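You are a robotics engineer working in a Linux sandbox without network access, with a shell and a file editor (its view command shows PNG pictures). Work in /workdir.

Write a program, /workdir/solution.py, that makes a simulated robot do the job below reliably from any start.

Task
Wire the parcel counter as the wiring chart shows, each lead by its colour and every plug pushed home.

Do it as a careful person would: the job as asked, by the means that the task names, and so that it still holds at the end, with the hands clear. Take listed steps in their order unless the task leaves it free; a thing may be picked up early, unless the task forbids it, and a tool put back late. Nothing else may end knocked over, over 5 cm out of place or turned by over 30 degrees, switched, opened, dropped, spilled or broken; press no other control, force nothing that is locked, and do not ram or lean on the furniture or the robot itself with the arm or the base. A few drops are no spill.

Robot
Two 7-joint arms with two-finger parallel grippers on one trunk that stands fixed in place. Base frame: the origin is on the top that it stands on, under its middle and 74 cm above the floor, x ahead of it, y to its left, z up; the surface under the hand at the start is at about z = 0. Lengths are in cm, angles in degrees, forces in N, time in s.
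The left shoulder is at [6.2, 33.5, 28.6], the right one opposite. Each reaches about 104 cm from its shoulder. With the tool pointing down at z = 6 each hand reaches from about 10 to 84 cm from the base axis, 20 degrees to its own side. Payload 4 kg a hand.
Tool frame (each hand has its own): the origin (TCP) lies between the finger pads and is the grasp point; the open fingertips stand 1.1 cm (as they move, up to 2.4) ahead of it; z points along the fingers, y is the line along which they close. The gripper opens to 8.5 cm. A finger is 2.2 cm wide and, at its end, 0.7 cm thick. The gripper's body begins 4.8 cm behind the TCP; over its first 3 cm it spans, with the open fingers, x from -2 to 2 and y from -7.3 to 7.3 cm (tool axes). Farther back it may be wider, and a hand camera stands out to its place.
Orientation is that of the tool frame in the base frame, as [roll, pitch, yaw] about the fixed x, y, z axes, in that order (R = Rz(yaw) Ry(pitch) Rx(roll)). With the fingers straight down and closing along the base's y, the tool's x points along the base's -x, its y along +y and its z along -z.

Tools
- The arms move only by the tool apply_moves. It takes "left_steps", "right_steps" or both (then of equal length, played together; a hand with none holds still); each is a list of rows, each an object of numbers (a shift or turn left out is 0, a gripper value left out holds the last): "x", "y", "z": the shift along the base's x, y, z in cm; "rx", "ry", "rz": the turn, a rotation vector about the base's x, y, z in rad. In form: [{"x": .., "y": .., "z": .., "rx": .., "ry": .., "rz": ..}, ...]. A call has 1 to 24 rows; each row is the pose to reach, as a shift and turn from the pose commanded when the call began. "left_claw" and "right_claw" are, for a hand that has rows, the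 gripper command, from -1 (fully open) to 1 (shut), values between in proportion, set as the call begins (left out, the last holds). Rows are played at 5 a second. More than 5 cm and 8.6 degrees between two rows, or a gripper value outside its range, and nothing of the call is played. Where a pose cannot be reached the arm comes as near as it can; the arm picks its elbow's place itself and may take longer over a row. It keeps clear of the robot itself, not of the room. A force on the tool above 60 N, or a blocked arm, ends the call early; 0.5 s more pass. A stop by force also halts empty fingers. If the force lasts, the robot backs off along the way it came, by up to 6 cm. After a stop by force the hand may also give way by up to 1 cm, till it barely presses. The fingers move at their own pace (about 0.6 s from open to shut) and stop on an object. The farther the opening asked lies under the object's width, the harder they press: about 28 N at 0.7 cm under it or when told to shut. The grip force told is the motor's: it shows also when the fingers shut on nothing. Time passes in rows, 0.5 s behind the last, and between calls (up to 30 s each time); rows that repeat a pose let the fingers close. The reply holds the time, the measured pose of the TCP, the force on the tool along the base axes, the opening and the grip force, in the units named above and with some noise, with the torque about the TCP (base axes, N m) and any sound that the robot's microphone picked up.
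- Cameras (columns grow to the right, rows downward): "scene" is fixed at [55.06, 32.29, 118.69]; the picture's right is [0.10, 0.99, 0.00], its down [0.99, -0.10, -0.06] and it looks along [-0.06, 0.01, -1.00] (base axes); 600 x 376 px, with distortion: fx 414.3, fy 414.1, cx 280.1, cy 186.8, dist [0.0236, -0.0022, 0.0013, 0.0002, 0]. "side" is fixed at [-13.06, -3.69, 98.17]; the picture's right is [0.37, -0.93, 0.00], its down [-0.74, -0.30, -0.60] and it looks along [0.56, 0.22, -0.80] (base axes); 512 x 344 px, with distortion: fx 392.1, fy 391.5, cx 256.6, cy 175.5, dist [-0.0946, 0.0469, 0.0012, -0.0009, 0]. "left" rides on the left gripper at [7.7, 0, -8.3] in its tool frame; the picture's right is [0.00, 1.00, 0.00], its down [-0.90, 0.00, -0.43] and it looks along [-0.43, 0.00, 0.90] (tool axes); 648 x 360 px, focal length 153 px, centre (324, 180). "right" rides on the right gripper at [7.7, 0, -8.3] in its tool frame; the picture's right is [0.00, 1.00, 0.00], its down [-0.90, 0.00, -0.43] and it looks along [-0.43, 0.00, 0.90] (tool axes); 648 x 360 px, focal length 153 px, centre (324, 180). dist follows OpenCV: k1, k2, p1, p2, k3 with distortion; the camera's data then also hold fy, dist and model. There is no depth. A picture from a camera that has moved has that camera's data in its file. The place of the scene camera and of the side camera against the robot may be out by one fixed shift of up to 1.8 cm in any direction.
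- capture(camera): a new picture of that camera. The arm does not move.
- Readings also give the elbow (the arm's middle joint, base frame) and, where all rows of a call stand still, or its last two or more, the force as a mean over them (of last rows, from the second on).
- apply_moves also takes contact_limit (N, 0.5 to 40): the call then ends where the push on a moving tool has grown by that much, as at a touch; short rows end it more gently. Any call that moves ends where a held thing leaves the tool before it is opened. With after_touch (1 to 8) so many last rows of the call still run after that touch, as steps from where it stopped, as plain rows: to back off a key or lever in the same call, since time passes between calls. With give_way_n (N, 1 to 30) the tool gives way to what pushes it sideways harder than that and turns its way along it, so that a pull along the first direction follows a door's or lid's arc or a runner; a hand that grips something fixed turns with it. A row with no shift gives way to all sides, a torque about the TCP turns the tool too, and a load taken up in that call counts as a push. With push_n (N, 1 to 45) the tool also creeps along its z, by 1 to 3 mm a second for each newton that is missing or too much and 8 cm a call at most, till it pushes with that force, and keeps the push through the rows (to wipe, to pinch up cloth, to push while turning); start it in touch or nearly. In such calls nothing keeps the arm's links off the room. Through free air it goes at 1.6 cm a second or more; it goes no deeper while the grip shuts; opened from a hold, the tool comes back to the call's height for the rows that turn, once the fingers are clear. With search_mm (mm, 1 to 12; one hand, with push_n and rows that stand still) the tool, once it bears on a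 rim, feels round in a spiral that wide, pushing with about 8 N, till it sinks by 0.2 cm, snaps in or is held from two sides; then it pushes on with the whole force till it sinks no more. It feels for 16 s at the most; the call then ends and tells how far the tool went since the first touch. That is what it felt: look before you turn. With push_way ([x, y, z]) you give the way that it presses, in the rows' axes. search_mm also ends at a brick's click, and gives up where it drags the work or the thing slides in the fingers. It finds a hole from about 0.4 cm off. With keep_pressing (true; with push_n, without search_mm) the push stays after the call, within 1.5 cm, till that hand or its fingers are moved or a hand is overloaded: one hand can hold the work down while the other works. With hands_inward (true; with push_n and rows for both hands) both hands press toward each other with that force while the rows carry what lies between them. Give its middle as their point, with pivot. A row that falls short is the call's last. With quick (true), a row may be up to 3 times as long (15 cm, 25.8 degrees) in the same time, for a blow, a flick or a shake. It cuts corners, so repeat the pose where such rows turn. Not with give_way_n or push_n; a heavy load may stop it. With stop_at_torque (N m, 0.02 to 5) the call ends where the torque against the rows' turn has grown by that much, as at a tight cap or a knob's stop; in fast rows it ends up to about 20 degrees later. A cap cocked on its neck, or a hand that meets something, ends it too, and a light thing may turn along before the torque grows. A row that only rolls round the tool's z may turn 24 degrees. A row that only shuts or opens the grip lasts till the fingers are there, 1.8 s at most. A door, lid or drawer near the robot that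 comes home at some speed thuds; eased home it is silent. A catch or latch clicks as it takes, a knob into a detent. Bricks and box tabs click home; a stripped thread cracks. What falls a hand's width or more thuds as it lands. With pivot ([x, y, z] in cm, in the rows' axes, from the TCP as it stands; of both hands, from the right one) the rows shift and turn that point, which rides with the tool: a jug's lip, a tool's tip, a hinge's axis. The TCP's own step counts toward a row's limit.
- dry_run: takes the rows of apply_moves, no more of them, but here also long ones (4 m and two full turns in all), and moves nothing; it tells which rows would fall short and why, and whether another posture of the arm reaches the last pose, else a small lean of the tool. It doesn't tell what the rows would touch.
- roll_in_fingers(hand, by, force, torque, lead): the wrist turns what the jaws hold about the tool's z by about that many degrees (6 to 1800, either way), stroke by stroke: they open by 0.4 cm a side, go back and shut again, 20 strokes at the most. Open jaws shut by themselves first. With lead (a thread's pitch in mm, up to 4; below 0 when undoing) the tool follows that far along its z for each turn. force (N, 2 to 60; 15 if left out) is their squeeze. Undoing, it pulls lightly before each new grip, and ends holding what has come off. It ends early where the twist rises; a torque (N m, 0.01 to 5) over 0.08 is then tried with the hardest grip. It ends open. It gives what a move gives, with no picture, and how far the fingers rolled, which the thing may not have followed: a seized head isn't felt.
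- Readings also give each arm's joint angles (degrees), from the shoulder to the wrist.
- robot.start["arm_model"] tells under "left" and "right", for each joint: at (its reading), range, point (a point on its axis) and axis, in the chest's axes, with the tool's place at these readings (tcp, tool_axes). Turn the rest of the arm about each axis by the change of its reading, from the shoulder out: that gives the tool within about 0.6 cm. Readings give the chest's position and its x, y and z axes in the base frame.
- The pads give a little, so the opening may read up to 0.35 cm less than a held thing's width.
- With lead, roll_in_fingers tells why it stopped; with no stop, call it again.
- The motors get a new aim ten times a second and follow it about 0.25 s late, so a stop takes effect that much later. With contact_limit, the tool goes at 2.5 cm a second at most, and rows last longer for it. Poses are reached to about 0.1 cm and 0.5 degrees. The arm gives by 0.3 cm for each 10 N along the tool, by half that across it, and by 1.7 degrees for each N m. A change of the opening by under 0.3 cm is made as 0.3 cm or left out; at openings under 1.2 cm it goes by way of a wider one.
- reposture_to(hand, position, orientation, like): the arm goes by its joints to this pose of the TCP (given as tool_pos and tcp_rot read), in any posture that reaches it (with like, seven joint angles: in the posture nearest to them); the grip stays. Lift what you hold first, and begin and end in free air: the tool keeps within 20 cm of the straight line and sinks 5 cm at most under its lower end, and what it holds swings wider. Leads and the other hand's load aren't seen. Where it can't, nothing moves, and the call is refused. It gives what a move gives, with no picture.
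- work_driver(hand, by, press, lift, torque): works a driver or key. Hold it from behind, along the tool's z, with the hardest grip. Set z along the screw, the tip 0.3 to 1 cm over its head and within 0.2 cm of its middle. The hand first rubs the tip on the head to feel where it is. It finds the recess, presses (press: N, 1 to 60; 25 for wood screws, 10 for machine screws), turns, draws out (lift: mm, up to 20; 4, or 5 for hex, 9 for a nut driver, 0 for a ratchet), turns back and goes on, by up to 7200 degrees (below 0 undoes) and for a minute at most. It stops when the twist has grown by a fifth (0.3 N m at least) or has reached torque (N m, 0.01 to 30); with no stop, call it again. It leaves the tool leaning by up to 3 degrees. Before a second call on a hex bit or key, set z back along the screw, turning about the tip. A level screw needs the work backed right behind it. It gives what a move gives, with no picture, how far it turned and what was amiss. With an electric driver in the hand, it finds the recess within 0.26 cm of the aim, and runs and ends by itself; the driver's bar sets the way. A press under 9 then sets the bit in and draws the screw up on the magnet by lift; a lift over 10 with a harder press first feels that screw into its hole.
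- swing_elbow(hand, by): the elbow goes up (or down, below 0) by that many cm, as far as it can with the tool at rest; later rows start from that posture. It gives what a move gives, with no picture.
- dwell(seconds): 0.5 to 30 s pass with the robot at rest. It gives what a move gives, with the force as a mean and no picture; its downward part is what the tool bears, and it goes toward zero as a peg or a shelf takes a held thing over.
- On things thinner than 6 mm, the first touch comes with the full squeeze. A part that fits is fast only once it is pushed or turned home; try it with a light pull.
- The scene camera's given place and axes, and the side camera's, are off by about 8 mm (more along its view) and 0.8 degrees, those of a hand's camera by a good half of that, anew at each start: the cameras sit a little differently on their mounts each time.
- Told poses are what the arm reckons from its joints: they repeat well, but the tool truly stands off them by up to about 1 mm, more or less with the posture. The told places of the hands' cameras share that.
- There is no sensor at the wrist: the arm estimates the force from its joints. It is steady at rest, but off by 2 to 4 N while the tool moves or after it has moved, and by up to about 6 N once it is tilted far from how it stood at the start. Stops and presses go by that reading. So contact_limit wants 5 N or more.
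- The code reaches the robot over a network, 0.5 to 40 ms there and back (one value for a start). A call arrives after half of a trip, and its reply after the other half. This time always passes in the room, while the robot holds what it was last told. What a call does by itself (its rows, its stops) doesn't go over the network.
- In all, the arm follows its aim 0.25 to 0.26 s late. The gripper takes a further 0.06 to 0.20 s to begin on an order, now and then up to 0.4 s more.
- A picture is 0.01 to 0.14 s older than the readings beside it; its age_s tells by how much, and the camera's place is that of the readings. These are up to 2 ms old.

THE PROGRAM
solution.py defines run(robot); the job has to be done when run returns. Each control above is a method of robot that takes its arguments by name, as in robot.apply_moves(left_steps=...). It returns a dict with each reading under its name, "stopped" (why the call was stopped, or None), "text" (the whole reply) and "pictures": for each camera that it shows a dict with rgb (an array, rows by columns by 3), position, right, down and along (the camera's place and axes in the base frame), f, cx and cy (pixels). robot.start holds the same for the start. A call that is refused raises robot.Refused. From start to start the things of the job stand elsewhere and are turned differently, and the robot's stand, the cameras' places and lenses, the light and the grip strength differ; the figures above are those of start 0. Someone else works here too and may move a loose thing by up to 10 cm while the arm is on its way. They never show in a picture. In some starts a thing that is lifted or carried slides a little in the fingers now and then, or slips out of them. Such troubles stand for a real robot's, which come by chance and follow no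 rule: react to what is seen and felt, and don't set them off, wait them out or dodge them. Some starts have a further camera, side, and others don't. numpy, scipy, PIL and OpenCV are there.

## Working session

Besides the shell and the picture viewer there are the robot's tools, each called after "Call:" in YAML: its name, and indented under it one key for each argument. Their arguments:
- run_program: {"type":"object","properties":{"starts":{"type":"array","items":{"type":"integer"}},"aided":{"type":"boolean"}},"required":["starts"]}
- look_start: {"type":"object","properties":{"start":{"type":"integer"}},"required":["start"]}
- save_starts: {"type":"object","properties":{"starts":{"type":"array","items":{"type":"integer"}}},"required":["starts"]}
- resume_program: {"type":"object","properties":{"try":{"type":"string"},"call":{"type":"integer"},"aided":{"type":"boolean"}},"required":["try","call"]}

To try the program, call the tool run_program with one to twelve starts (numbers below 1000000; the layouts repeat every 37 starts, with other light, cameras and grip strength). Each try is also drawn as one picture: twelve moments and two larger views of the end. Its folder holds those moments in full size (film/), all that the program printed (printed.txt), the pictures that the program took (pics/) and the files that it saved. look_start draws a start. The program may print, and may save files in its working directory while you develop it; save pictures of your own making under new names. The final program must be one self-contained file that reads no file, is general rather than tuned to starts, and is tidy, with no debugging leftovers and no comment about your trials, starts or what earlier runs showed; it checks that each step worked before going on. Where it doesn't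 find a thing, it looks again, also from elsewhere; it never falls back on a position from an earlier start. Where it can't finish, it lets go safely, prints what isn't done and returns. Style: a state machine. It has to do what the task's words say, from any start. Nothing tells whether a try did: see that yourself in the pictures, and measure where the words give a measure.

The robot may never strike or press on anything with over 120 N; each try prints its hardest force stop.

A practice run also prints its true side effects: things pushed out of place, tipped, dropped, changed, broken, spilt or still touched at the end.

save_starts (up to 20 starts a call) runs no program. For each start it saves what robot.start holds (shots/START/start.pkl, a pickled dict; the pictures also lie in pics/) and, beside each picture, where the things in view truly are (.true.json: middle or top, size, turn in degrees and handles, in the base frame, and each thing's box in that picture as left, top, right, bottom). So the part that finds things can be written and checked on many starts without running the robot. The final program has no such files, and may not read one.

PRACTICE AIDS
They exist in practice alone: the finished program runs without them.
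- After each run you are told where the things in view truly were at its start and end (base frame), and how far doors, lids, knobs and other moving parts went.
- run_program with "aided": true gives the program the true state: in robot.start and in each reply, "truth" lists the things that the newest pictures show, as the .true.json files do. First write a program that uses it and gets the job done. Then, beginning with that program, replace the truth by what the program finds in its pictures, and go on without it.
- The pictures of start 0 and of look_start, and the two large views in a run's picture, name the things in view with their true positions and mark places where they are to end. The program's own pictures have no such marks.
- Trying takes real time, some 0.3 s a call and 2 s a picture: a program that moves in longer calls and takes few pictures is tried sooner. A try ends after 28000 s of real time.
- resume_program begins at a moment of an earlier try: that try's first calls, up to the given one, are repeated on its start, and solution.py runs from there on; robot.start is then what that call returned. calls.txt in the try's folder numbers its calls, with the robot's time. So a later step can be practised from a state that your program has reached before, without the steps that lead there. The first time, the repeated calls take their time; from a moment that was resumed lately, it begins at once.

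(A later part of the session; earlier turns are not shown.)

```bash
cd /workdir && cat src/1_base.py src/3_arm.py
```

```text
"""Wire the parcel counter as its chart shows.

Lengths are in cm and angles in degrees. Unless said otherwise, poses are in the counter's frame:
its origin is on the desk under the middle of the terminal's front, x points into the devices,
y runs along the row toward the scale and z is up. A plug's frame has its origin in the middle of
the body's front face, with x along the nose.
"""
from collections import Counter, namedtuple
from itertools import product

import cv2
import numpy as np
from scipy.ndimage import map_coordinates
from scipy.optimize import least_squares
from scipy.spatial import ConvexHull
from scipy.spatial.transform import Rotation

# ---------------------------------------------------------------- the shapes of the things

Kind = namedtuple("Kind", "width height nose hole round")
DATA = Kind(1.8, 1.2, 0.9, (1.25, 0.5), False)
POWER = Kind(1.3, 1.3, 1.0, (0.58, 0.58), True)
LAN = Kind(1.6, 1.4, 1.3, (1.22, 0.85), False)
BODY_LENGTH = 2.8
BOOT_LENGTH = 0.8
CABLE_LENGTH = 35.0

# The sockets in the order in which the chart draws them; the terminal's have a light rim.
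Socket = namedtuple("Socket", "name y kind rimmed")
SOCKETS = (
    Socket("scale DATA", 31.0, DATA, False),
    Socket("printer POWER", 22.3, POWER, False),
    Socket("printer DATA", 16.7, DATA, False),
    Socket("terminal SCALE", 7.8, DATA, True),
    Socket("terminal POWER", 2.6, POWER, True),
    Socket("terminal PRINTER", -2.6, DATA, True),
    Socket("terminal LAN", -7.8, LAN, True),
    Socket("router LAN", -17.3, LAN, False),
    Socket("router WAN", -23.7, LAN, False),
    Socket("modem LAN", -34.0, LAN, False),
)
SOCKET_HEIGHT = 3.0

# Level patches (shade, height, x from, x to, y from, y to): the devices' tops, then bare desk.
DEVICES = (("white", 6, 0, 5, 29, 42), ("grey", 10, 0, 5, 14, 25), ("black", 6, 1, 13, -10, 10),
           ("white", 6, 1, 10, -27, -14), ("grey", 6, 1, 9, -39, -31))
BARE_DESK = (("wood", 0, -16, -2, 0, 42), ("wood", 0, -16, -2, -42, 0), ("wood", 0, 0, 12, -52, -44),
             ("wood", 0, 0, 12, 48, 56), ("wood", 0, 17, 23, -40, -14))

# Chromaticities (see chroma) in a picture that is balanced so that the desk has the colour WOOD.
WOOD = np.array([130.0, 96.0, 52.0])
LEAD_TINTS = {"yellow": (0.113, 0.367), "red": (0.42, 0.26), "green": (-0.31, 0.09),
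              "blue": (-0.136, -0.286), "orange": (0.31, 0.375)}
TINTS = {**LEAD_TINTS, "wood": (0.117, 0.21), "plain": (0.04, 0.04)}
CABLE_SHARES = {"yellow": 0.45, "red": 0.4, "green": 0.22, "blue": 0.2, "orange": 0.5}    # a thin cable has so much

FULL_GAP = 8.5
FINGERTIP = 2.41      # how far the tips of the nearly shut fingers stand ahead of the TCP
PAD_HALF = 1.1        # half a finger's width
JAW_PLAY = 0.9        # how much wider than a plug the fingers open around it
PUSH_FORCE = 30.0
ARM_STIFFNESS = 18.0  # N for each cm that the tool lags behind its aim in a level push
HOME_WITHIN = 0.4     # how far out of its socket a plug that has just been pushed home may seem to be
STAYS_WITHIN = 0.22   # and how much farther out it may seem later on
CARRY_HEIGHT = 5.5    # of a plug's axis: clear of the plugs that are already in

# Ways to hold a plug for pushing it in, the best first: where along it the pads' middle is, and their tilt.
GRIPS = ((-1.6, 8), (-1.6, 16), (-1.9, 4), (-1.7, 0), (-2.3, 0), (-1.5, 24), (-2.1, -4), (-1.4, 30), (-1.3, 36))


class Trouble(Exception):
    """A step did not go as it should."""


# ---------------------------------------------------------------- geometry

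class Pose:
    """A place p with axes R."""

    def __init__(self, p=(0, 0, 0), R=np.eye(3)):
        self.p, self.R = np.array(p, float), np.array(R, float)

    def __mul__(self, other):
        return Pose(self.apply(other.p), self.R @ other.R)

    def apply(self, points):
        return np.asarray(points, float) @ self.R.T + self.p

    def inverse(self):
        return Pose(-self.R.T @ self.p, self.R.T)

    def moved(self, x=0.0, y=0.0, z=0.0):
        return Pose(self.p + (x, y, z), self.R)

    def raised_to(self, z):
        return self.moved(z=max(z - self.p[2], 0.0))

    def way_to(self, other):
        """The shift and the rotation vector (rad) that lead to the other pose."""
        return other.p - self.p, Rotation.from_matrix(other.R @ self.R.T).as_rotvec()

    @property
    def heading(self):
        """Where a plug's nose points, or a tool's camera looks, seen from above."""
        return np.degrees(np.arctan2(-self.R[0, 1], self.R[1, 1]))


def turned(axes, angles):
    return Rotation.from_euler(axes, angles, degrees=True).as_matrix()


def level(x, y, z, heading=0.0):
    return Pose((x, y, z), turned("z", heading))


def tool_at(x, y, z, heading=0.0, tilt=0.0, roll=0.0):
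    """The tool pointing down, its fingers tilted toward the heading and rolled about it."""
    return Pose((x, y, z), turned("ZXY", (heading, roll, 180 - tilt)))


def small_pose(numbers):
    """The pose of a shift and a rotation vector."""
    return Pose(numbers[:3], Rotation.from_rotvec(numbers[3:6]).as_matrix())


def steps_along(poses, stride=4.0, turn=7.0):
    """Evenly spaced poses from the first pose (left out) through all the others."""
    steps = []
    for a, b in zip(poses, poses[1:]):
        shift, rotation = a.way_to(b)
        count = int(max(np.linalg.norm(shift) / stride, np.degrees(np.linalg.norm(rotation)) / turn)) + 1
        steps += [Pose(a.p + shift * part, Rotation.from_rotvec(rotation * part).as_matrix() @ a.R)
                  for part in np.arange(1, count + 1) / count]
    return steps


def lattice(xs, ys, zs):
    """The points of a grid; an axis given as a single number is dropped."""
    axes = [np.asarray(values, float) for values in (xs, ys, zs)]
    points = np.stack(np.meshgrid(*axes, indexing="ij"), -1)
    return points.reshape([len(axis) for axis in axes if axis.ndim] + [3])


def ramp(value, zero, one):
    return np.clip((value - zero) / (one - zero), 0, 1)


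def seat_of(socket):
    """The pose of a plug that is home in this socket."""
    return level(0, socket.y, SOCKET_HEIGHT)


CAMERA_MOUNT = Pose((7.7, 0, -8.3), turned("zy", (90, -25.48)))


# ---------------------------------------------------------------- the arms

Plan = namedtuple("Plan", "ease option approach postures")
EASY = 0.6            # a plan with this much room to every limit is taken without looking further
WRIST = (0, 0, -31)   # the middle of the wrist, in the tool's frame

# In the base frame: points on the trunk's post and head, and on the outside of its foot and of the bracket on that.
TRUNK = np.vstack([np.linspace((-1, 0, 11), (-18, 0, 76), 12), lattice(-11, (-6, 0, 6), 83)])
TRUNK_FOOT = np.vstack([lattice(np.linspace(-7, 7.2, 9), (-2.8, 0, 2.8), (9.2, 11.2)).reshape(-1, 3)]
                       + [level(0, 0, 0, turn).apply([(5.4, 0, 0), (5.4, 0, 2), (4, 0, 4), (4, 0, 7)])
                          for turn in range(0, 360, 20)])

# Points on the edges of the nearly shut gripper and of its camera, in the tool's frame.
GRIPPER_PROFILE = np.array([(1.1, 2.1, 2.4), (1.1, 2.7, 0), (1.4, 3.2, -2), (2, 5, -4.5), (2, 6, -6),
                            (2.6, 6.5, -8), (3.8, 4, -10), (4, 4, -18)])
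GRIPPER_EDGE = np.linspace(GRIPPER_PROFILE[:-1], GRIPPER_PROFILE[1:], 5).reshape(-1, 3)
HAND = np.vstack([GRIPPER_EDGE * (x, y, 1) for x, y in product((1, -1), repeat=2)]
                 + [lattice((6, 10), (-2.3, 2.3), (-7.5, -10)).reshape(-1, 3)])
HAND_FACES = ConvexHull(HAND).equations


def hand_is_clear(pose):
    """Whether the hand keeps off the devices at this pose, also with its fingers open around a plug."""
    x, y, z = pose.apply(HAND * (1, 1.12, 1)).T
    return not any(np.any((y > y0 - 2) & (y < y1 + 2) & ((x > -0.15) & (z < top + 0.8) | (x > 4) & (z < 19)))
                   for _, top, _, _, y0, y1 in DEVICES)


def route(start, goal):
    """Waypoints from one pose to another that pass over the leads and keep off the devices."""
    shift, rotation = start.way_to(goal)
    near = np.linalg.norm(shift[:2]) < 4 and np.linalg.norm(rotation) < 0.6
    for height in (0, 9, 15, 23)[0 if near else 1:]:
        way = [start.raised_to(height), goal.raised_to(height), goal]
        if all(map(hand_is_clear, steps_along(way[:2], 2))):
            break
    return [pose for pose, before in zip(way[:2], (start, goal)) if pose.p[2] > before.p[2] + 0.3] + [goal]


class Arm:
    """One arm with its gripper and camera: what it reads, where it can go, and moving it there."""

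    def __init__(self, cell, side):
        self.cell, self.side = cell, side
        self.model = {key: np.array(value, float) for key, value in cell.robot.start["arm_model"][side].items()}
        self.mount = CAMERA_MOUNT
        self.calibrated = False
        self.chance = np.random.default_rng(0)
        self.aim = self.base_pose    # the pose last commanded, from which a call's rows count

    # readings

    def read(self, name):
        return np.array(self.cell.readings[f"{self.side}_{name}"], float)

    @property
    def base_pose(self):
        return Pose(self.read("tool_pos"), turned("xyz", self.read("tcp_rot")))

    @property
    def pose(self):
        return self.cell.counter.inverse() * self.base_pose

    @property
    def gap(self):
        return float(self.read("finger_gap"))

    @property
    def holds_something(self):
        return self.gap > 0.9

    @property
    def posture(self):
        return self.read("joint angles")[None]

    @property
    def shoulder(self):
        return self.forward(self.posture)[0][0, 1]

    @property
    def other(self):
        return next(arm for arm in self.cell.arms if arm is not self)

    def look(self):
        picture = self.cell.robot.capture(camera=self.side)["pictures"][self.side]
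        tool = Pose(self.pose.p, self.cell.counter.R.T @ told_camera(picture).R @ CAMERA_MOUNT.R.T)
        return View(picture, tool * self.mount, tool, self.gap)

    # kinematics, for many postures at once

    def forward(self, postures):
        """Points on the joints' axes with the TCP as the last, the joints' axes and the tool's axes."""
        start = self.cell.robot.start
        chest = self.cell.counter.inverse() * Pose(start["chest position"], np.transpose(start["chest axes"]))
        axes_now, origin = np.tile(chest.R, (len(postures), 1, 1)), chest.p
        points, axes = [], []
        turns = np.radians(postures - self.model["at"]).T
        for point, axis, turn in zip(self.model["point"], self.model["axis"], turns):
            points.append(axes_now @ point + origin)
            axes.append(axes_now @ axis)
            axes_now = axes_now @ Rotation.from_rotvec(np.outer(turn, axis)).as_matrix()
            origin = points[-1] - axes_now @ point
        points.append(axes_now @ self.model["tcp"] + origin)
        return np.stack(points, 1), np.stack(axes, 1), axes_now @ self.model["tool_axes"].T

    def solve(self, postures, pose, rounds):
        """The postures that the least joint motion leads to at this pose, and whether they reach it."""
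        for _ in range(rounds):
            points, axes, tool_axes = self.forward(postures)
            effect = np.concatenate([np.cross(axes, points[:, -1:] - points[:, :-1]) / 30, axes], 2)
            turn = Rotation.from_matrix(pose.R @ tool_axes.transpose(0, 2, 1)).as_rotvec()
            miss = np.hstack([(pose.p - points[:, -1]) / 30, turn])
            normal = effect.transpose(0, 2, 1) @ effect + 1e-4 * np.eye(6)
            change = np.degrees(effect @ np.linalg.solve(normal, miss[..., None]))[..., 0]
            postures = postures + change / np.maximum(np.abs(change).max(1, keepdims=True) / 25, 1)
        return postures, np.linalg.norm(miss, axis=1) < 0.01

    def limbs(self, postures):
        """Points along the upper arm, the forearm and the hand."""
        joints = self.forward(postures)[0][:, [1, 3, 5, 7]]
        return np.concatenate([joints[:, :-1] + part * np.diff(joints, axis=1) for part in (0.25, 0.5, 0.75, 1)], 1)

    def ease(self, postures, obstacles):
        """How much room each posture has to its nearest limit: 0 is none, 1 is ample."""
        low, high = self.model["range"].T
        limbs = self.limbs(postures)
        x, y, z = np.moveaxis(limbs, 2, 0)
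        trunk, other_arm = (np.linalg.norm(limbs[:, :, None] - points, axis=3).min((1, 2)) for points in obstacles)
        side_wall = max(self.shoulder[1] + 3, 52)
        rooms = [(np.minimum(postures - low, high - postures) / (20, 15, 20, 6, 20, 10, 20)).min(1),
                 (postures[:, 3] - 8) / 20,                         # a nearly straight elbow
                 0.5 + np.abs(postures[:, 5]) / 30,                 # a nearly straight wrist
                 (z[:, -3] - 22) / 15,                              # a low elbow
                 (side_wall - y.max(1)) / 4,
                 (side_wall - 4 - y[:, -1]) / 4,                    # the hand is wider than the arm
                 (np.where(z > 46, 29, 18) - x).min(1) / 4,         # the chart and the wall behind it
                 np.max([-9 - x, y + 40, 62 - z], 0).min(1) / 4,    # the shelves
                 (trunk - 8) / 4,
                 (other_arm - 14.5) / 4]
        return np.minimum(np.min(rooms, 0), 1)

    def obstacles(self):
        """Points on the trunk and points on the other arm."""
        return self.cell.counter.inverse().apply(TRUNK), self.other.limbs(self.other.posture)[0]

    def clears_trunk(self, pose):
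        """Whether the hand keeps off the trunk's foot at this pose."""
        foot = (self.cell.counter * pose).inverse().apply(TRUNK_FOOT)
        return (foot @ HAND_FACES[:, :3].T + HAND_FACES[:, 3]).max(1).min() > 0.8

    def follow(self, postures, poses):
        """The postures after going through these poses, and the least ease on the way."""
        obstacles = self.obstacles()
        first = self.ease(postures, obstacles)
        least = np.ones(len(postures))
        for count, pose in enumerate(steps_along(poses, 5, 10)):
            postures, reached = self.solve(postures, pose, 3)
            ease = np.where(reached & self.clears_trunk(pose), self.ease(postures, obstacles), -9)
            getting_out = (ease > first) & (count < 3)
            least = np.where(getting_out, least, np.minimum(least, ease))
            if least.max() <= 0:
                break
        return postures, np.minimum(least, ease)

    # planning

    def within_reach(self, poses):
        shoulder = self.shoulder
        return all(24 < np.linalg.norm(pose.apply(WRIST) - shoulder) < 73.2 and self.clears_trunk(pose)
                   for pose in poses)

    def free_air_near(self, pose):
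        """High poses near this one, at which the arm can change its posture."""
        shoulder, other_arm = self.shoulder[:2], self.obstacles()[1][:, :2]
        for y in np.linspace(pose.p[1], 0, 8):
            out = np.array([min(pose.p[0], -6), y]) - shoulder
            out *= np.clip(np.linalg.norm(out), 34, 55) / np.linalg.norm(out)
            if np.linalg.norm(other_arm - shoulder - out, axis=1).min() > 22:
                break
        return [tool_at(*(shoulder + out), 28, pose.heading + turn) for turn in (0, 40, -40)] + [pose.raised_to(28)]

    def plan_straight(self, option, poses):
        way = route(self.pose, poses[0])
        ease = self.follow(self.posture, [self.pose] + way + poses[1:])[1][0]
        if ease > 0 and "fall short" in self.cell.ask("dry_run", **self.rows(way + poses[1:]))["text"]:
            ease = 0
        return Plan(ease, option, way, ())

    def plan_with_new_posture(self, option, poses):
        places = self.free_air_near(self.pose)
        here = next((pose for pose in places if self.plan_straight(0, [pose]).ease > 0.1), places[0])
        there = self.free_air_near(poses[0])[0]
        start = self.follow(self.posture, [self.pose] + route(self.pose, here))[0]
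        start = np.clip(self.solve(start, here, 10)[0], *self.model["range"].T)
        seeds = self.chance.uniform(*self.model["range"].T, (400, 7))
        postures, reached = self.solve(seeds, there, 30)
        obstacles = self.obstacles()
        postures = (postures + 180) % 360 - 180
        postures = postures[reached & (self.ease(postures, obstacles) > 0.3)]
        way = route(there, poses[0])
        if not len(postures):
            return Plan(-1, option, way, ())
        eases = self.follow(postures, [there] + way + poses[1:])[1]
        for part in np.linspace(0.1, 1, 19):
            passing = start + part * (postures - start)
            height = self.forward(passing)[0][:, -1, 2]
            eases = np.min([eases, 2 * self.ease(passing, obstacles), (height - 20) / 3], 0)
        elbow_height = self.forward(postures)[0][:, 3, 2]
        variety = self.chance.uniform(0, 0.1 * min(self.cell.setbacks, 4), len(postures))
        best = np.argmax(eases + elbow_height / 100 - np.abs(postures - start).sum(1) / 3000 + variety)
        return Plan(eases[best], option, way, (here, postures[best]))

    def plan(self, options):
        """A plan for the first of these lists of poses that the arm follows easily, or the easiest."""
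        usable = [(index, poses) for index, poses in enumerate(options) if self.within_reach(poses)]
        plans = []
        for planner, count in ((self.plan_straight, 16), (self.plan_with_new_posture, 5)):
            for index, poses in usable[:count]:
                plans.append(planner(index, poses))
                if plans[-1].ease >= EASY:
                    return plans[-1]
        best = max(plans, key=lambda plan: plan.ease - 0.15 * bool(plan.postures), default=None)
        return best if best and best.ease > 0.05 else None

    # moving

    def begin(self, plan, gap=None):
        """Go to the first pose of the planned option."""
        if plan.postures:
            here, goal = plan.postures
            self.move(*route(self.pose, here))
            start = self.posture[0]
            for posture in np.linspace(start, goal, int(np.abs(goal - start).max() / 60) + 2)[1:]:
                points, _, tool_axes = self.forward(posture[None])
                pose = self.cell.counter * Pose(points[0, -1], tool_axes[0])
                self.cell.call("reposture_to", hand=self.side, position=pose.p.tolist(), like=posture.tolist(),
                               orientation=Rotation.from_matrix(pose.R).as_euler("xyz", degrees=True).tolist())
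                self.aim = self.base_pose if self.cell.readings["stopped"] else pose
                self.cell.expect_no_stop()
        self.move(*plan.approach, gap=gap, rest=1)

    def visit(self, poses, gap=None):
        """Go to the first of these poses that the arm can take; tells whether there was one."""
        plan = self.plan([[pose] for pose in poses])
        if plan:
            self.begin(plan, gap)
        return bool(plan)

    def rows(self, steps):
        """These poses as the rows of a call."""
        shifts = [np.ravel(self.aim.way_to(self.cell.counter * step)).tolist() for step in steps]
        return {f"{self.side}_steps": [dict(zip(("x", "y", "z", "rx", "ry", "rz"), shift)) for shift in shifts]}

    def play(self, steps, gap=None, **options):
        """One call with these poses as its rows."""
        if gap is not None:
            options[f"{self.side}_claw"] = float(np.clip(1 - 2 * gap / FULL_GAP, -1, 1))
        reply = self.cell.call("apply_moves", **self.rows(steps), **options)
        cut_short = reply["stopped"] or "search_mm" in options or "out of reach" in reply["text"]
        self.aim = self.base_pose if cut_short else self.cell.counter * steps[-1]

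    def distance_to(self, pose):
        """How far the tool is from this pose; a degree counts as 0.15 cm."""
        shift, rotation = self.pose.way_to(pose)
        return max(np.linalg.norm(shift), 0.15 * np.degrees(np.linalg.norm(rotation)))

    def move(self, *poses, gap=None, stride=4.0, rest=0, **options):
        """Go through these poses in free air, and take out what is left to the last of them."""
        steps = steps_along((self.pose,) + poses, stride) + [poses[-1]] * rest
        for first in range(0, len(steps), 20):
            self.play(steps[first:first + 20], gap, **options)
            self.cell.expect_no_stop()
        if self.distance_to(poses[-1]) > 0.14:
            self.aim = self.base_pose
            if self.distance_to(poses[-1]) > 1.5:
                raise Trouble(f"the {self.side} arm fell short of its goal")
            self.play(steps_along([self.pose, poses[-1], poses[-1]]), **options)
            self.cell.expect_no_stop()

    def set_gap(self, gap):
        self.play([self.pose] * 4, gap)

    def park(self):
        """Take the hand up and out to its own side, if it is over the work."""
        x, y, _ = self.pose.p
        if x > 22 or abs(y) > 55:
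            return
        shoulder = self.shoulder
        outward = np.sign(shoulder[1] - self.other.shoulder[1])
        wrist_turn = self.pose.heading - np.degrees(np.arctan2(y - shoulder[1], x - shoulder[0]))
        self.visit([tool_at(*level(*shoulder, outward * swing).apply((29, 0, 0))[:2], 42, outward * swing + wrist_turn)
                    for swing in (45, 30, 15, 0, -15, -30)])


class Cell:
    """The robot, its latest readings and where the counter stands in its base frame."""

    def __init__(self, robot):
        self.robot = robot
        self.readings = robot.start
        self.counter = Pose()
        self.setbacks = 0
        self.popped = False    # whether a plug has been heard to come out
        self.arms = [Arm(self, "left"), Arm(self, "right")]

    def ask(self, name, **arguments):
        try:
            return getattr(self.robot, name)(**arguments)
        except self.robot.Refused as refusal:
            raise Trouble(f"{name} was refused: {refusal}") from refusal

    def call(self, name, **arguments):
        self.readings = self.ask(name, **arguments)
        self.popped |= self.heard("pop")
        return self.readings

    def expect_no_stop(self):
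        if self.readings["stopped"]:
            raise Trouble(self.readings["stopped"])

    def heard(self, *sounds):
        return any(line.startswith("heard") and sound in line
                   for line in self.readings["text"].splitlines() for sound in sounds)
```

```bash
cd /workdir && cat src/2_vision.py
```

```text
# ---------------------------------------------------------------- pictures

def chroma(rgb):
    """Red against green and yellow against blue, as shares of the brightness."""
    r, g, b = np.moveaxis(np.asarray(rgb, np.float32) + 4, -1, 0)
    return np.stack([r - g, (r + g) / 2 - b], -1) / (r + g + b)[..., None]


def told_camera(picture):
    axes = np.column_stack([picture["right"], picture["down"], picture["along"]])
    return Pose(picture["position"], Rotation.from_matrix(axes).as_matrix())


def values_at(image, pixels):
    return map_coordinates(image, [pixels[..., 1], pixels[..., 0]], order=1)


class View:
    """A picture with its camera's pose and, for a hand's camera, the tool's pose and opening."""

    def __init__(self, picture, camera, tool=None, gap=FULL_GAP):
        self.rgb = np.asarray(picture["rgb"], np.float32)
        self.camera, self.tool, self.gap = camera, tool, gap
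        self.focal = np.array([picture["f"], picture.get("fy", picture["f"])])
        self.centre = np.array([picture["cx"], picture["cy"]]) - 0.5
        self.distortion = picture.get("dist")
        self.shares = {}

    def project(self, points):
        local = (np.asarray(points, float) - self.camera.p) @ self.camera.R
        flat = local[..., :2] / np.maximum(local[..., 2:], 1e-3)
        if self.distortion is not None:
            r2 = np.minimum((flat ** 2).sum(-1, keepdims=True), 1.5)
            flat = flat * (1 + self.distortion[0] * r2 + self.distortion[1] * r2 ** 2)
        return flat * self.focal + self.centre

    def sight_lines(self, points):
        """Unit directions to the points, in the camera's axes."""
        local = (points - self.camera.p) @ self.camera.R
        return local / np.linalg.norm(local, axis=-1, keepdims=True)

    def rectify(self, image, grid):
        """What the image shows at a two-dimensional grid of points."""
        pixels = np.clip(self.project(grid), -9, 9999).astype(np.float32)
        return cv2.remap(np.asarray(image, np.float32), pixels, None, cv2.INTER_LINEAR)

    def blank(self, image, corners):
        """Set to 0 what the convex body with these corners covers in the image."""
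        pixels = np.clip(self.project(corners.reshape(-1, 3)), -9999, 9999).round().astype(np.int32)
        cv2.fillConvexPoly(image, cv2.convexHull(pixels), 0)

    def unhidden(self, margin=0.3):
        """1 where the picture shows the room and 0 where it shows the gripper."""
        mask = np.ones(self.rgb.shape[:2], np.float32)
        if self.tool is None:
            return mask
        half, tip = self.gap / 2, FINGERTIP - 1.3 * (self.gap / FULL_GAP) ** 2
        parts = [lattice((-2.2, 2.2 + margin), (-7.5, 7.5), (-4.6 + margin, -7.5))]
        for side in (1, -1):
            xs = (-PAD_HALF - margin, PAD_HALF + margin)
            inner = side * (half - margin)
            parts.append(lattice(xs, (inner, side * (half + 1.0 + margin)), (tip + margin, tip - 4)))
            parts.append(lattice(np.multiply(xs, 1.4), (inner, side * (half + 3.5)), (tip - 3.8, -7)))
        for corners in parts:
            self.blank(mask, self.tool.apply(corners))
        return mask

    def share(self, colour):
        """For each pixel, how much of this colour it has rather than any other, from 0 to 1."""
        if not self.shares:
            some = self.rgb[::3, ::3].reshape(-1, 3)
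            red, yellow = chroma(some).T
            desk = some[(yellow > 0.1) & (red > 0) & (red < 0.25)]
            gain = WOOD / np.maximum(np.median(desk, 0), 1) if len(desk) > 200 else np.ones(3)
            tints = chroma(cv2.GaussianBlur(self.rgb, (0, 0), 0.6) * gain)
            for name, tint in TINTS.items():
                ways = [(other, np.subtract(tint, other)) for other in TINTS.values() if other != tint]
                parts = [(tints - other) @ (way / (way @ way)) for other, way in ways]
                self.shares[name] = np.clip(np.min(parts, 0), 0, 1).astype(np.float32)
        return self.shares[colour]

    def leads(self, colours=LEAD_TINTS):
        """Over 1 where the picture shows a lead of one of these colours."""
        return np.max([self.share(colour) / CABLE_SHARES[colour] for colour in colours], 0)

    def hidden_by_others(self, colour):
        """1 on and right beside the leads that do not have this colour."""
        return cv2.dilate((self.leads(set(LEAD_TINTS) - {colour}) > 1.4).astype(np.float32), np.ones((5, 5)))


# ---------------------------------------------------------------- finding the counter

def shade_maps(rgb):
    """How well each pixel passes for wood, or for a white, grey or black casing."""
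    r, g, b = np.moveaxis(cv2.GaussianBlur(rgb, (0, 0), 1) + 2, -1, 0)
    warmth, redness, light = np.log(r / b), np.log(r / g), np.log(r + g + b)
    wood = ramp(warmth, 0.25, 0.5) * ramp(redness, 0, 0.12) * ramp(redness, 0.7, 0.5)
    light -= np.median(light[wood > 0.5] if (wood > 0.5).any() else light)
    plain = ramp(warmth, 0.35, 0.15)
    return {"wood": wood, "white": plain * ramp(light, 0.1, 0.5), "black": plain * ramp(light, -0.2, -0.6),
            "grey": plain * ramp(light, -0.7, -0.4) * ramp(light, 0.6, 0.3)}


def find_counter(views):
    """The counter's rough pose in the views' frame, by its pattern of shades; None if unclear."""
    span = np.arange(-150, 151)
    shades = [shade_maps(view.rgb) for view in views]
    masks = [view.unhidden() for view in views]
    plans = {}
    for shade, height in {patch[:2] for patch in DEVICES + BARE_DESK}:
        grid = lattice(span, span, height)
        votes = sum(view.rectify(maps[shade] * mask, grid) for view, maps, mask in zip(views, shades, masks))
        voters = sum(view.rectify(mask, grid) for view, mask in zip(views, masks))
        plans[shade, height] = (votes + 0.05) / (voters + 0.3)
    weights = np.array([1.0] * len(DEVICES) + [0.5] * len(BARE_DESK))
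    found = []
    for heading in range(-180, 180, 2):
        grid = level(0, 0, 0, heading).apply(lattice(span, span, 0))
        cells = (grid[..., 1::-1] - span[0]).astype(np.float32)
        rotated = {key: cv2.remap(plan, cells, None, cv2.INTER_LINEAR) for key, plan in plans.items()}
        score = 0
        for (shade, height, x0, x1, y0, y1), weight in zip(DEVICES + BARE_DESK, weights / weights.sum()):
            mean = cv2.blur(rotated[shade, height], (y1 - y0 + 1, x1 - x0 + 1), anchor=(0, 0))
            score = score + weight * np.log(np.roll(mean, (-x0, -y0), (0, 1)) + 0.05)
        found.append((np.exp(score.max()), heading, grid.reshape(-1, 3)[score.argmax()]))
    best, heading, place = max(found, key=lambda entry: entry[0])
    rival = max(score for score, other, _ in found if abs((other - heading + 180) % 360 - 180) > 25)
    return level(*place, heading) if best > max(0.5, 1.15 * rival) else None


def matched_sight_lines(views, y):
    """Spots of the desk and the devices' tops found in two views: [(i, j, lines in i, lines in j)]."""
    cell, patch, matches = 0.1, (21, 21), []
    for height, near, far in ((0.3, -30, 0), (5.7, -2, 14)):
        grid = lattice(np.arange(near, far, cell), np.arange(y - 32, y + 32, cell), height)
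        images, masks = [], []
        for view in views:
            seen = (view.rectify(view.unhidden(1.2), grid) > 0.99).astype(np.float32)
            light = view.rectify(np.log(view.rgb.mean(2) + 8), grid)
            around = cv2.GaussianBlur(light * seen, (0, 0), 5) / (cv2.GaussianBlur(seen, (0, 0), 5) + 1e-3)
            detail = (cv2.GaussianBlur(light, (0, 0), 1) - around) * seen
            images.append(np.clip(128 + 150 * detail, 0, 255).astype(np.uint8))
            masks.append(cv2.erode(seen.astype(np.uint8), np.ones((25, 25)), borderValue=0))
        for i in range(1, len(views)):
            spots = cv2.goodFeaturesToTrack(images[i], 120, 0.03, 10, mask=masks[i], blockSize=11)
            for j in range(0 if spots is None else i):
                twins, tracked, _ = cv2.calcOpticalFlowPyrLK(images[i], images[j], spots, None,
                                                             winSize=patch, maxLevel=2)
                usable = (tracked[:, 0] > 0) & (values_at(masks[j], twins[:, 0]) > 0)
                pairs = [(a, b) for a, b in zip(spots[usable, 0].tolist(), twins[usable, 0].tolist())
                         if cv2.matchTemplate(cv2.getRectSubPix(images[i], patch, a),
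                                              cv2.getRectSubPix(images[j], patch, b),
                                              cv2.TM_CCOEFF_NORMED)[0, 0] > 0.9]
                if pairs:
                    points = grid[0, 0] + cell * np.array(pairs) @ [[0, 1, 0], [1, 0, 0]]
                    matches.append((i, j, views[i].sight_lines(points[:, 0]), views[j].sight_lines(points[:, 1])))
    return matches


def mount_error(views, y):
    """The shift and turn of a hand's camera that makes its views agree; None if they tell too little."""
    matches = matched_sight_lines(views, y)
    if not matches:
        return None

    def misses(numbers):
        cameras = [view.camera * small_pose(numbers) for view in views]
        parts = []
        for i, j, lines_i, lines_j in matches:
            a, b = lines_i @ cameras[i].R.T, lines_j @ cameras[j].R.T
            base = cameras[j].p - cameras[i].p
            across_a, across_b = np.cross(base, a), np.cross(base, b)
            parts.append((across_a * b).sum(1) / np.sqrt((across_a ** 2 + across_b ** 2).sum(1) + 1e-6))
        return views[0].focal[0] * np.concatenate(parts)

    numbers = np.zeros(6)
    for tolerance in (3, 1, 0.3):
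        numbers = least_squares(misses, numbers, loss="cauchy", f_scale=tolerance,
                                x_scale=[1, 1, 1, 0.03, 0.03, 0.03]).x
    agreeing = np.abs(misses(numbers)) < 0.7
    sound = agreeing.sum() > 120 and agreeing.mean() > 0.6 and np.linalg.norm(numbers[:3]) < 2.5
    return small_pose(numbers) if sound else None


class SocketMatch:
    """How much the devices' front looks like one socket, in one view, around its expected place."""
    CELL = 0.05

    def __init__(self, view, socket, reach):
        self.view, self.socket = view, socket
        width, height = socket.kind.hole
        half_y, half_z = round((width / 2 + 0.35) / self.CELL), round((height / 2 + 0.3) / self.CELL)
        y, z = np.mgrid[-half_y:half_y + 1, -half_z:half_z + 1] * self.CELL
        outside = (np.hypot(y, z) - width / 2 if socket.kind.round
                   else np.maximum(abs(y) - width / 2, abs(z) - height / 2))
        pattern = -1 / (1 + np.exp(outside / 0.04))
        if socket.rimmed:
            pattern = 0.45 * pattern + np.exp(-0.5 * ((outside - 0.06) / 0.075) ** 2)
        self.cells = round(reach / self.CELL)
        grid = seat_of(socket).p + self.CELL * lattice(0, np.arange(-self.cells - half_y, self.cells + half_y + 1),
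                                                       np.arange(-self.cells - half_z, self.cells + half_z + 1))
        front = view.rectify(np.sqrt(view.rgb.mean(2)), grid)
        seen = view.rectify(view.unhidden(), grid)[half_y:-half_y, half_z:-half_z]
        self.scores = cv2.matchTemplate(front, pattern.astype(np.float32), cv2.TM_CCOEFF_NORMED) * seen

    def at(self, points):
        """The score of the socket being at each of these points."""
        eye = self.view.camera.p
        on_front = eye + (points - eye) * (eye[0] / (eye[0] - points[..., :1]))
        cells = (on_front - seat_of(self.socket).p) / self.CELL + self.cells
        return values_at(self.scores, cells[..., :0:-1])

    def best_near(self, point, reach):
        """The best matching point that lies beside, over or under this one, and its score."""
        span = np.arange(-reach, reach, 0.02)
        points = point + lattice(0, span, span).reshape(-1, 3)
        scores = self.at(points)
        close = np.linalg.norm(points - points[scores.argmax()], axis=1) < 0.25
        weights = close * np.maximum(scores - 0.85 * scores.max(), 1e-9)
        return weights @ points / weights.sum(), scores.max()


def counter_error(views):
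    """The counter's true pose in the frame of its rough one, from its sockets; None if too few show."""
    matches = [SocketMatch(view, socket, 6) for view in views for socket in SOCKETS
               if abs(view.camera.p[1] - socket.y) < 14]
    middle = np.array([0, np.mean([match.socket.y for match in matches]), 0])
    shifts = lattice(np.arange(-3.5, 3.5, 0.07), np.arange(-3.5, 3.5, 0.07), 0).reshape(-1, 3)

    def placed(numbers):
        return level(*(middle + numbers[:3]), numbers[3]) * Pose(-middle)

    def best_at(heading):
        frame = placed(np.array([0, 0, 0, heading]))
        total = sum(match.at(frame.apply(seat_of(match.socket).p) + shifts) for match in matches)
        return total.max(), np.append(shifts[total.argmax()], heading)

    numbers = max(map(best_at, np.arange(-6, 6, 0.2)), key=lambda entry: entry[0])[1]
    sightings = []
    for match in matches:
        point, score = match.best_near(placed(numbers).apply(seat_of(match.socket).p), 0.35)
        if score > 0.55:
            sightings.append((match.view, match.socket, match.view.project(point)))
    if len({socket for _, socket, _ in sightings}) < 5:
        return None

    def misses(guess):
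        frame = placed(guess)
        return np.append([view.project(frame.apply(seat_of(socket).p)) - pixel
                          for view, socket, pixel in sightings], 3 * guess[2])

    fit = least_squares(misses, numbers, loss="soft_l1", f_scale=0.4)
    return placed(fit.x * (1, 1, 0, 1)) if np.median(np.abs(fit.fun)) < 0.7 else None


def chart_colours(view):
    """The lead colour of each socket, read off the chart's row of plugs; None if it can't be read."""
    colours = list(LEAD_TINTS)
    grid = lattice(30, np.arange(40, -40, -0.1), np.arange(5, 50, 0.2))
    shares = np.array([view.rectify(view.share(colour), grid).T for colour in colours])
    readings = Counter()
    for line in np.moveaxis(shares, 1, 0):
        edges = np.flatnonzero(np.diff(line.max(0) > 0.45, prepend=False, append=False))
        marks = tuple(colours[(line[:, a:b] ** 2).sum(1).argmax()]
                      for a, b in zip(edges[::2], edges[1::2]) if b - a > 3)
        leads = Counter((colour, socket.kind) for colour, socket in zip(marks, SOCKETS))
        if len(marks) == len(SOCKETS) and len(set(marks)) == len(leads) and set(leads.values()) == {2}:
            readings[marks] += 1
    if not readings or max(readings.values()) < 3:
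        return None
    return dict(zip(SOCKETS, max(readings, key=readings.get)))


# ---------------------------------------------------------------- finding plugs

Plug = namedtuple("Plug", "colour kind pose fit")

# How far a plug may be from its guessed pose: along its own axes (cm) and about them (rad).
ON_DESK = (1, 1, 0.003, 0.003, 0.003, 0.5)
IN_HAND = (0.5, 0.1, 0.5, 0.003, 0.1, 0.003)
IN_SOCKET = (0.5, 0.2, 0.01, 0.003, 0.01, 0.05)


def body_corners(kind):
    """Points whose convex hull is a plug's body."""
    if kind.round:
        around = np.linspace(0, 2 * np.pi, 24, endpoint=False)
        rings = ((0, 0.41), (-0.15, 0.5), (0.2 - BODY_LENGTH, 0.5), (-BODY_LENGTH, 0.39))
        return np.array([(x, kind.width * r * np.cos(a), kind.width * r * np.sin(a))
                         for x, r in rings for a in around])
    half = np.array([BODY_LENGTH, kind.width, kind.height]) / 2
    return np.array([(half - bevel) * signs for signs in product((1, -1), repeat=3)
                     for bevel in 0.07 * (1 - np.eye(3))]) - (half[0], 0, 0)


def outline(view, kind, pose):
    """Points on a plug body's outline (in its frame), off its boot, with their normals in the picture."""
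    corners = body_corners(kind)
    pixels = view.project(pose.apply(corners))
    hull = cv2.convexHull(pixels.astype(np.float32), returnPoints=False)[:, 0]
    points, normals = [], []
    for a, b in zip(hull, np.roll(hull, -1)):
        side = pixels[b] - pixels[a]
        count = min(round(np.linalg.norm(side)), 60)
        for part in (np.arange(count) + 0.5) / max(count, 1):
            points.append(corners[a] + part * (corners[b] - corners[a]))
            normals.append((side[1], -side[0]) / np.linalg.norm(side))
    points, normals = np.reshape(points, (-1, 3)), np.reshape(normals, (-1, 2))
    boot = pose.apply(lattice(-BODY_LENGTH - np.linspace(0, 1.4, 12), 0, 0))
    scale = view.focal[0] / max((boot[0] - view.camera.p) @ view.camera.R[:, 2], 1)
    to_boot = np.linalg.norm(view.project(pose.apply(points))[:, None] - view.project(boot), axis=2).min(1)
    keep = to_boot > 0.36 * scale + 1.5
    behind, _, above = level(*pose.p, pose.heading + 180).inverse().apply(view.camera.p)
    if above < 0.5 * behind:    # seen so flatly, the top shows glare in place of its colour
        keep &= points[:, 0] < 0.3 - BODY_LENGTH
    return points[keep], normals[keep]


def colour_edges(view, colour, pixels, normals, reach, exact):
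    """Where the colour ends along each normal, and whether it ends within reach at all."""
    along = np.arange(-reach, reach + 0.01, 0.25)
    lines = pixels[:, None] + along[:, None] * normals[:, None]
    cover = values_at(view.share(colour), lines)
    if exact:
        ends_here = (cover[:, :4].mean(1) > 0.5) & (cover[:, -4:].mean(1) < 0.5)
        hues = np.stack([values_at(view.rgb[..., channel], lines) for channel in range(3)], -1)
        hues -= hues.mean(-1, keepdims=True)
        hues -= hues[:, -4:].mean(1, keepdims=True)
        inside = hues[:, :4].mean(1, keepdims=True)
        cover = ends_here[:, None] * (hues * inside).sum(-1) / ((inside ** 2).sum(-1) + 1e-6)
    falls = (cover[:, :-1] >= 0.5) & (cover[:, 1:] < 0.5)
    index = np.where(falls, np.abs(along[:-1]), np.inf).argmin(1)
    before, after = (cover[np.arange(len(index)), index + step] for step in (0, 1))
    offsets = along[index] + 0.25 * (before - 0.5) / np.maximum(before - after, 1e-6)
    shaded_rim = 0.2
    return pixels + (offsets[:, None] + shaded_rim) * normals, falls.any(1)


def fit_plug(view, colour, kind, guess, freedom):
    """The plug near the guessed pose whose outline fits the picture; its fit is the share that does."""
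    middle = Pose((-BODY_LENGTH / 2, 0, 0))
    numbers, fit, hidden = np.zeros(6), 0.0, view.hidden_by_others(colour)

    def posed(values):
        return guess * middle * small_pose(values) * middle.inverse()

    for reach, exact in ((7, False), (4, False), (2.5, True), (2.5, True)):
        points, normals = outline(view, kind, posed(numbers))
        pixels = view.project(posed(numbers).apply(points))
        edges, found = colour_edges(view, colour, pixels, normals, reach, exact)
        visible = values_at(hidden, pixels) < 0.5
        found &= visible
        if found.sum() < 8:
            return Plug(colour, kind, guess, 0.0)

        def misses(values):
            miss = ((view.project(posed(values).apply(points)) - edges) * normals).sum(1)[found] * 6 / reach
            return np.append(np.sign(miss) * np.sqrt(np.log1p(miss ** 2)), values / freedom)

        result = least_squares(misses, numbers, x_scale=np.minimum(freedom, 0.2), ftol=1e-4)
        numbers, fit = result.x, (np.abs(result.fun[:-6]) < 1.2).sum() / max(visible.sum(), 0.7 * len(found))
    return Plug(colour, kind, posed(numbers), fit)


def plug_lying_at(view, colour, kind, place):
    """The plug that lies on the desk about this place, whichever way it points."""
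    share = view.share(colour)
    middle = np.array([BODY_LENGTH / 2, 0, 0])
    core = 0.8 * (body_corners(kind)[::4 if kind.round else 3] + middle)
    places = lattice(*(value + np.arange(-0.9, 1, 0.3) for value in place[:2]), kind.height / 2).reshape(-1, 3)
    headings = np.arange(0, 180, 7.5)
    soft = cv2.GaussianBlur(share, (0, 0), 1.2)
    filled = np.array([values_at(soft, view.project(places[:, None] + level(0, 0, 0, heading).apply(core))).mean(1)
                       for heading in headings])
    turn, spot = np.unravel_index(filled.argmax(), filled.shape)
    plug = fit_plug(view, colour, kind, level(*places[spot], headings[turn]) * Pose(middle), ON_DESK)
    metal = view.share("plain")
    nose = lattice(np.linspace(0.3, 0.9, 5), (-0.12, 0.12), 0)
    tails = np.array([level(0.8, 0, -0.1, bend).apply(lattice(np.linspace(-0.4, 2.2, 12), 0, 0))
                      for bend in range(-45, 46, 9)])

    def nosiness(end):
        cable = values_at(share, view.project(end.apply(tails))).mean(1).max()
        return values_at(metal, view.project(end.apply(nose))).mean() - 2 * cable

    nose_end = max((plug.pose, plug.pose * level(-BODY_LENGTH, 0, 0, 180)), key=nosiness)
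    return fit_plug(view, colour, kind, nose_end, ON_DESK)


def loose_plugs(view, colour, kind, filled_sockets):
    """The plugs of this colour that lie on the desk, the best fitting first."""
    cell = 0.15
    share = view.share(colour) * view.unhidden()
    for socket in filled_sockets:
        view.blank(share, seat_of(socket).apply(lattice((0.6, -3.4), (-1.1, 1.1), (-0.9, 0.9))))
    x, y, height = view.camera.p
    grid = lattice(np.arange(x - 20, 0, cell), y + np.arange(-1.3, 1.3, cell / height) * height, kind.height / 2)
    own = (view.rectify(share, grid) > 0.5).astype(np.float32)
    solid = cv2.GaussianBlur(np.maximum(own, 0.4 * view.rectify(view.hidden_by_others(colour), grid)), (0, 0), 0.55 / cell)
    plugs = []
    for _ in range(6):
        if solid.max() < 0.6:
            break
        place = grid.reshape(-1, 3)[solid.argmax()]
        solid[np.linalg.norm(grid - place, axis=2) < 1.7] = 0
        plug = plug_lying_at(view, colour, kind, place)
        on_desk = plug.pose.apply((kind.nose, 0, 0))[0] < 0.6
        new = all(np.linalg.norm(centre_of(plug) - centre_of(other)) > 1.2 for other in plugs)
        if plug.fit > 0.5 and on_desk and new:
            plugs.append(plug)
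    return sorted(plugs, key=lambda plug: -plug.fit)


def plug_in_hand(view, plug, expected):
    """The held plug as seen near its expected pose, also if it has tipped between the fingers."""
    guesses = [expected * Pose((-BODY_LENGTH / 2, 0, 0), turned("y", tip)) * Pose((BODY_LENGTH / 2, 0, 0))
               for tip in (0, 20, -20)]
    straight, *tipped = (fit_plug(view, plug.colour, plug.kind, guess, IN_HAND) for guess in guesses)
    return max(straight, *tipped, key=lambda one: one.fit + 0.2 * (one is straight))


def plug_in_socket(view, colour, socket):
    """The plug that is wholly or partly in this socket, or None."""
    guesses = [seat_of(socket).moved(x=-out) for out in (0, socket.kind.nose - 0.2)]
    plug = max((fit_plug(view, colour, socket.kind, guess, IN_SOCKET) for guess in guesses), key=lambda one: one.fit)
    return plug if plug.fit > 0.5 and -socket.kind.nose - 0.7 < plug.pose.p[0] < 0.8 else None


def centre_of(plug):
    return plug.pose.apply((-BODY_LENGTH / 2, 0, 0))


def rests_on(view, plug, colour):
    """Whether a plug lies on or against a cable of this colour, rather than under it or apart from it."""
    def most_within(margin):
        across = np.linspace(-1, 1, 12) * (plug.kind.width / 2 + margin)
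        patch = lattice(np.linspace(-BODY_LENGTH - 2 * margin, -0.3, 20), across, 0)
        return values_at(view.leads([colour]), view.project(plug.pose.apply(patch))).max()
    return most_within(0.7) > 1.2 > most_within(-0.3)


def desk_room(view, plug, y):
    """Spots on the desk about this place along the row, and how far each is from any lead but the plug."""
    cell, middle = 0.25, centre_of(plug)
    grid = lattice(np.arange(-28, -2, cell), y + np.arange(-20, 20, cell), middle[2])
    taken = (view.rectify(cv2.dilate(view.leads(), None), grid) > 1) | (view.rectify(view.unhidden(), grid) < 1)
    bare = np.pad(~taken | (np.linalg.norm(grid - middle, axis=2) < 2), 1).astype(np.uint8)
    room = cell * cv2.distanceTransform(bare, cv2.DIST_L2, 5)[1:-1, 1:-1]
    return grid[::4, ::4].reshape(-1, 3), room[::4, ::4].ravel()


def cable_heights(views, plug, places, colours=LEAD_TINTS):
    """For each place along a plug, the height of a cable that is in the fingers' way there; 0 if none is.

    The last view has to show the cable, and no other view may show that there is none.
    """
    heights = np.arange(0.2, 3.5, 0.3)
    lengthwise = np.arange(min(places) - 1.2, max(places) + 1.21, 0.1)
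    half = plug.kind.width / 2 + 1.25
    cells = level(*plug.pose.p[:2], 0, plug.pose.heading).apply(lattice(lengthwise, np.arange(-half, half, 0.1), heights))
    boot = lattice((-BODY_LENGTH, -BODY_LENGTH - 2), (-0.4, 0.4), (-0.3, 0.3))
    nose = lattice((0, plug.kind.nose), *np.outer(plug.kind.hole, (-0.5, 0.5)))
    taken = True
    for view in views:
        known = view.unhidden()
        for part in (body_corners(plug.kind), boot, nose):
            view.blank(known, plug.pose.apply(part))
        pixels = view.project(cells)
        seen = values_at(cv2.erode(known, np.ones((5, 5))), pixels) > 0.9
        taken = taken & ((values_at(view.leads(colours), pixels) > 1) | ~seen)
    counts = {place: (taken & seen)[np.abs(lengthwise - place) < 1.2].sum((0, 1)) for place in places}
    return {place: heights[count >= 0.7 * count.max()].mean() if count.max() > 10 else 0.0
            for place, count in counts.items()}
```

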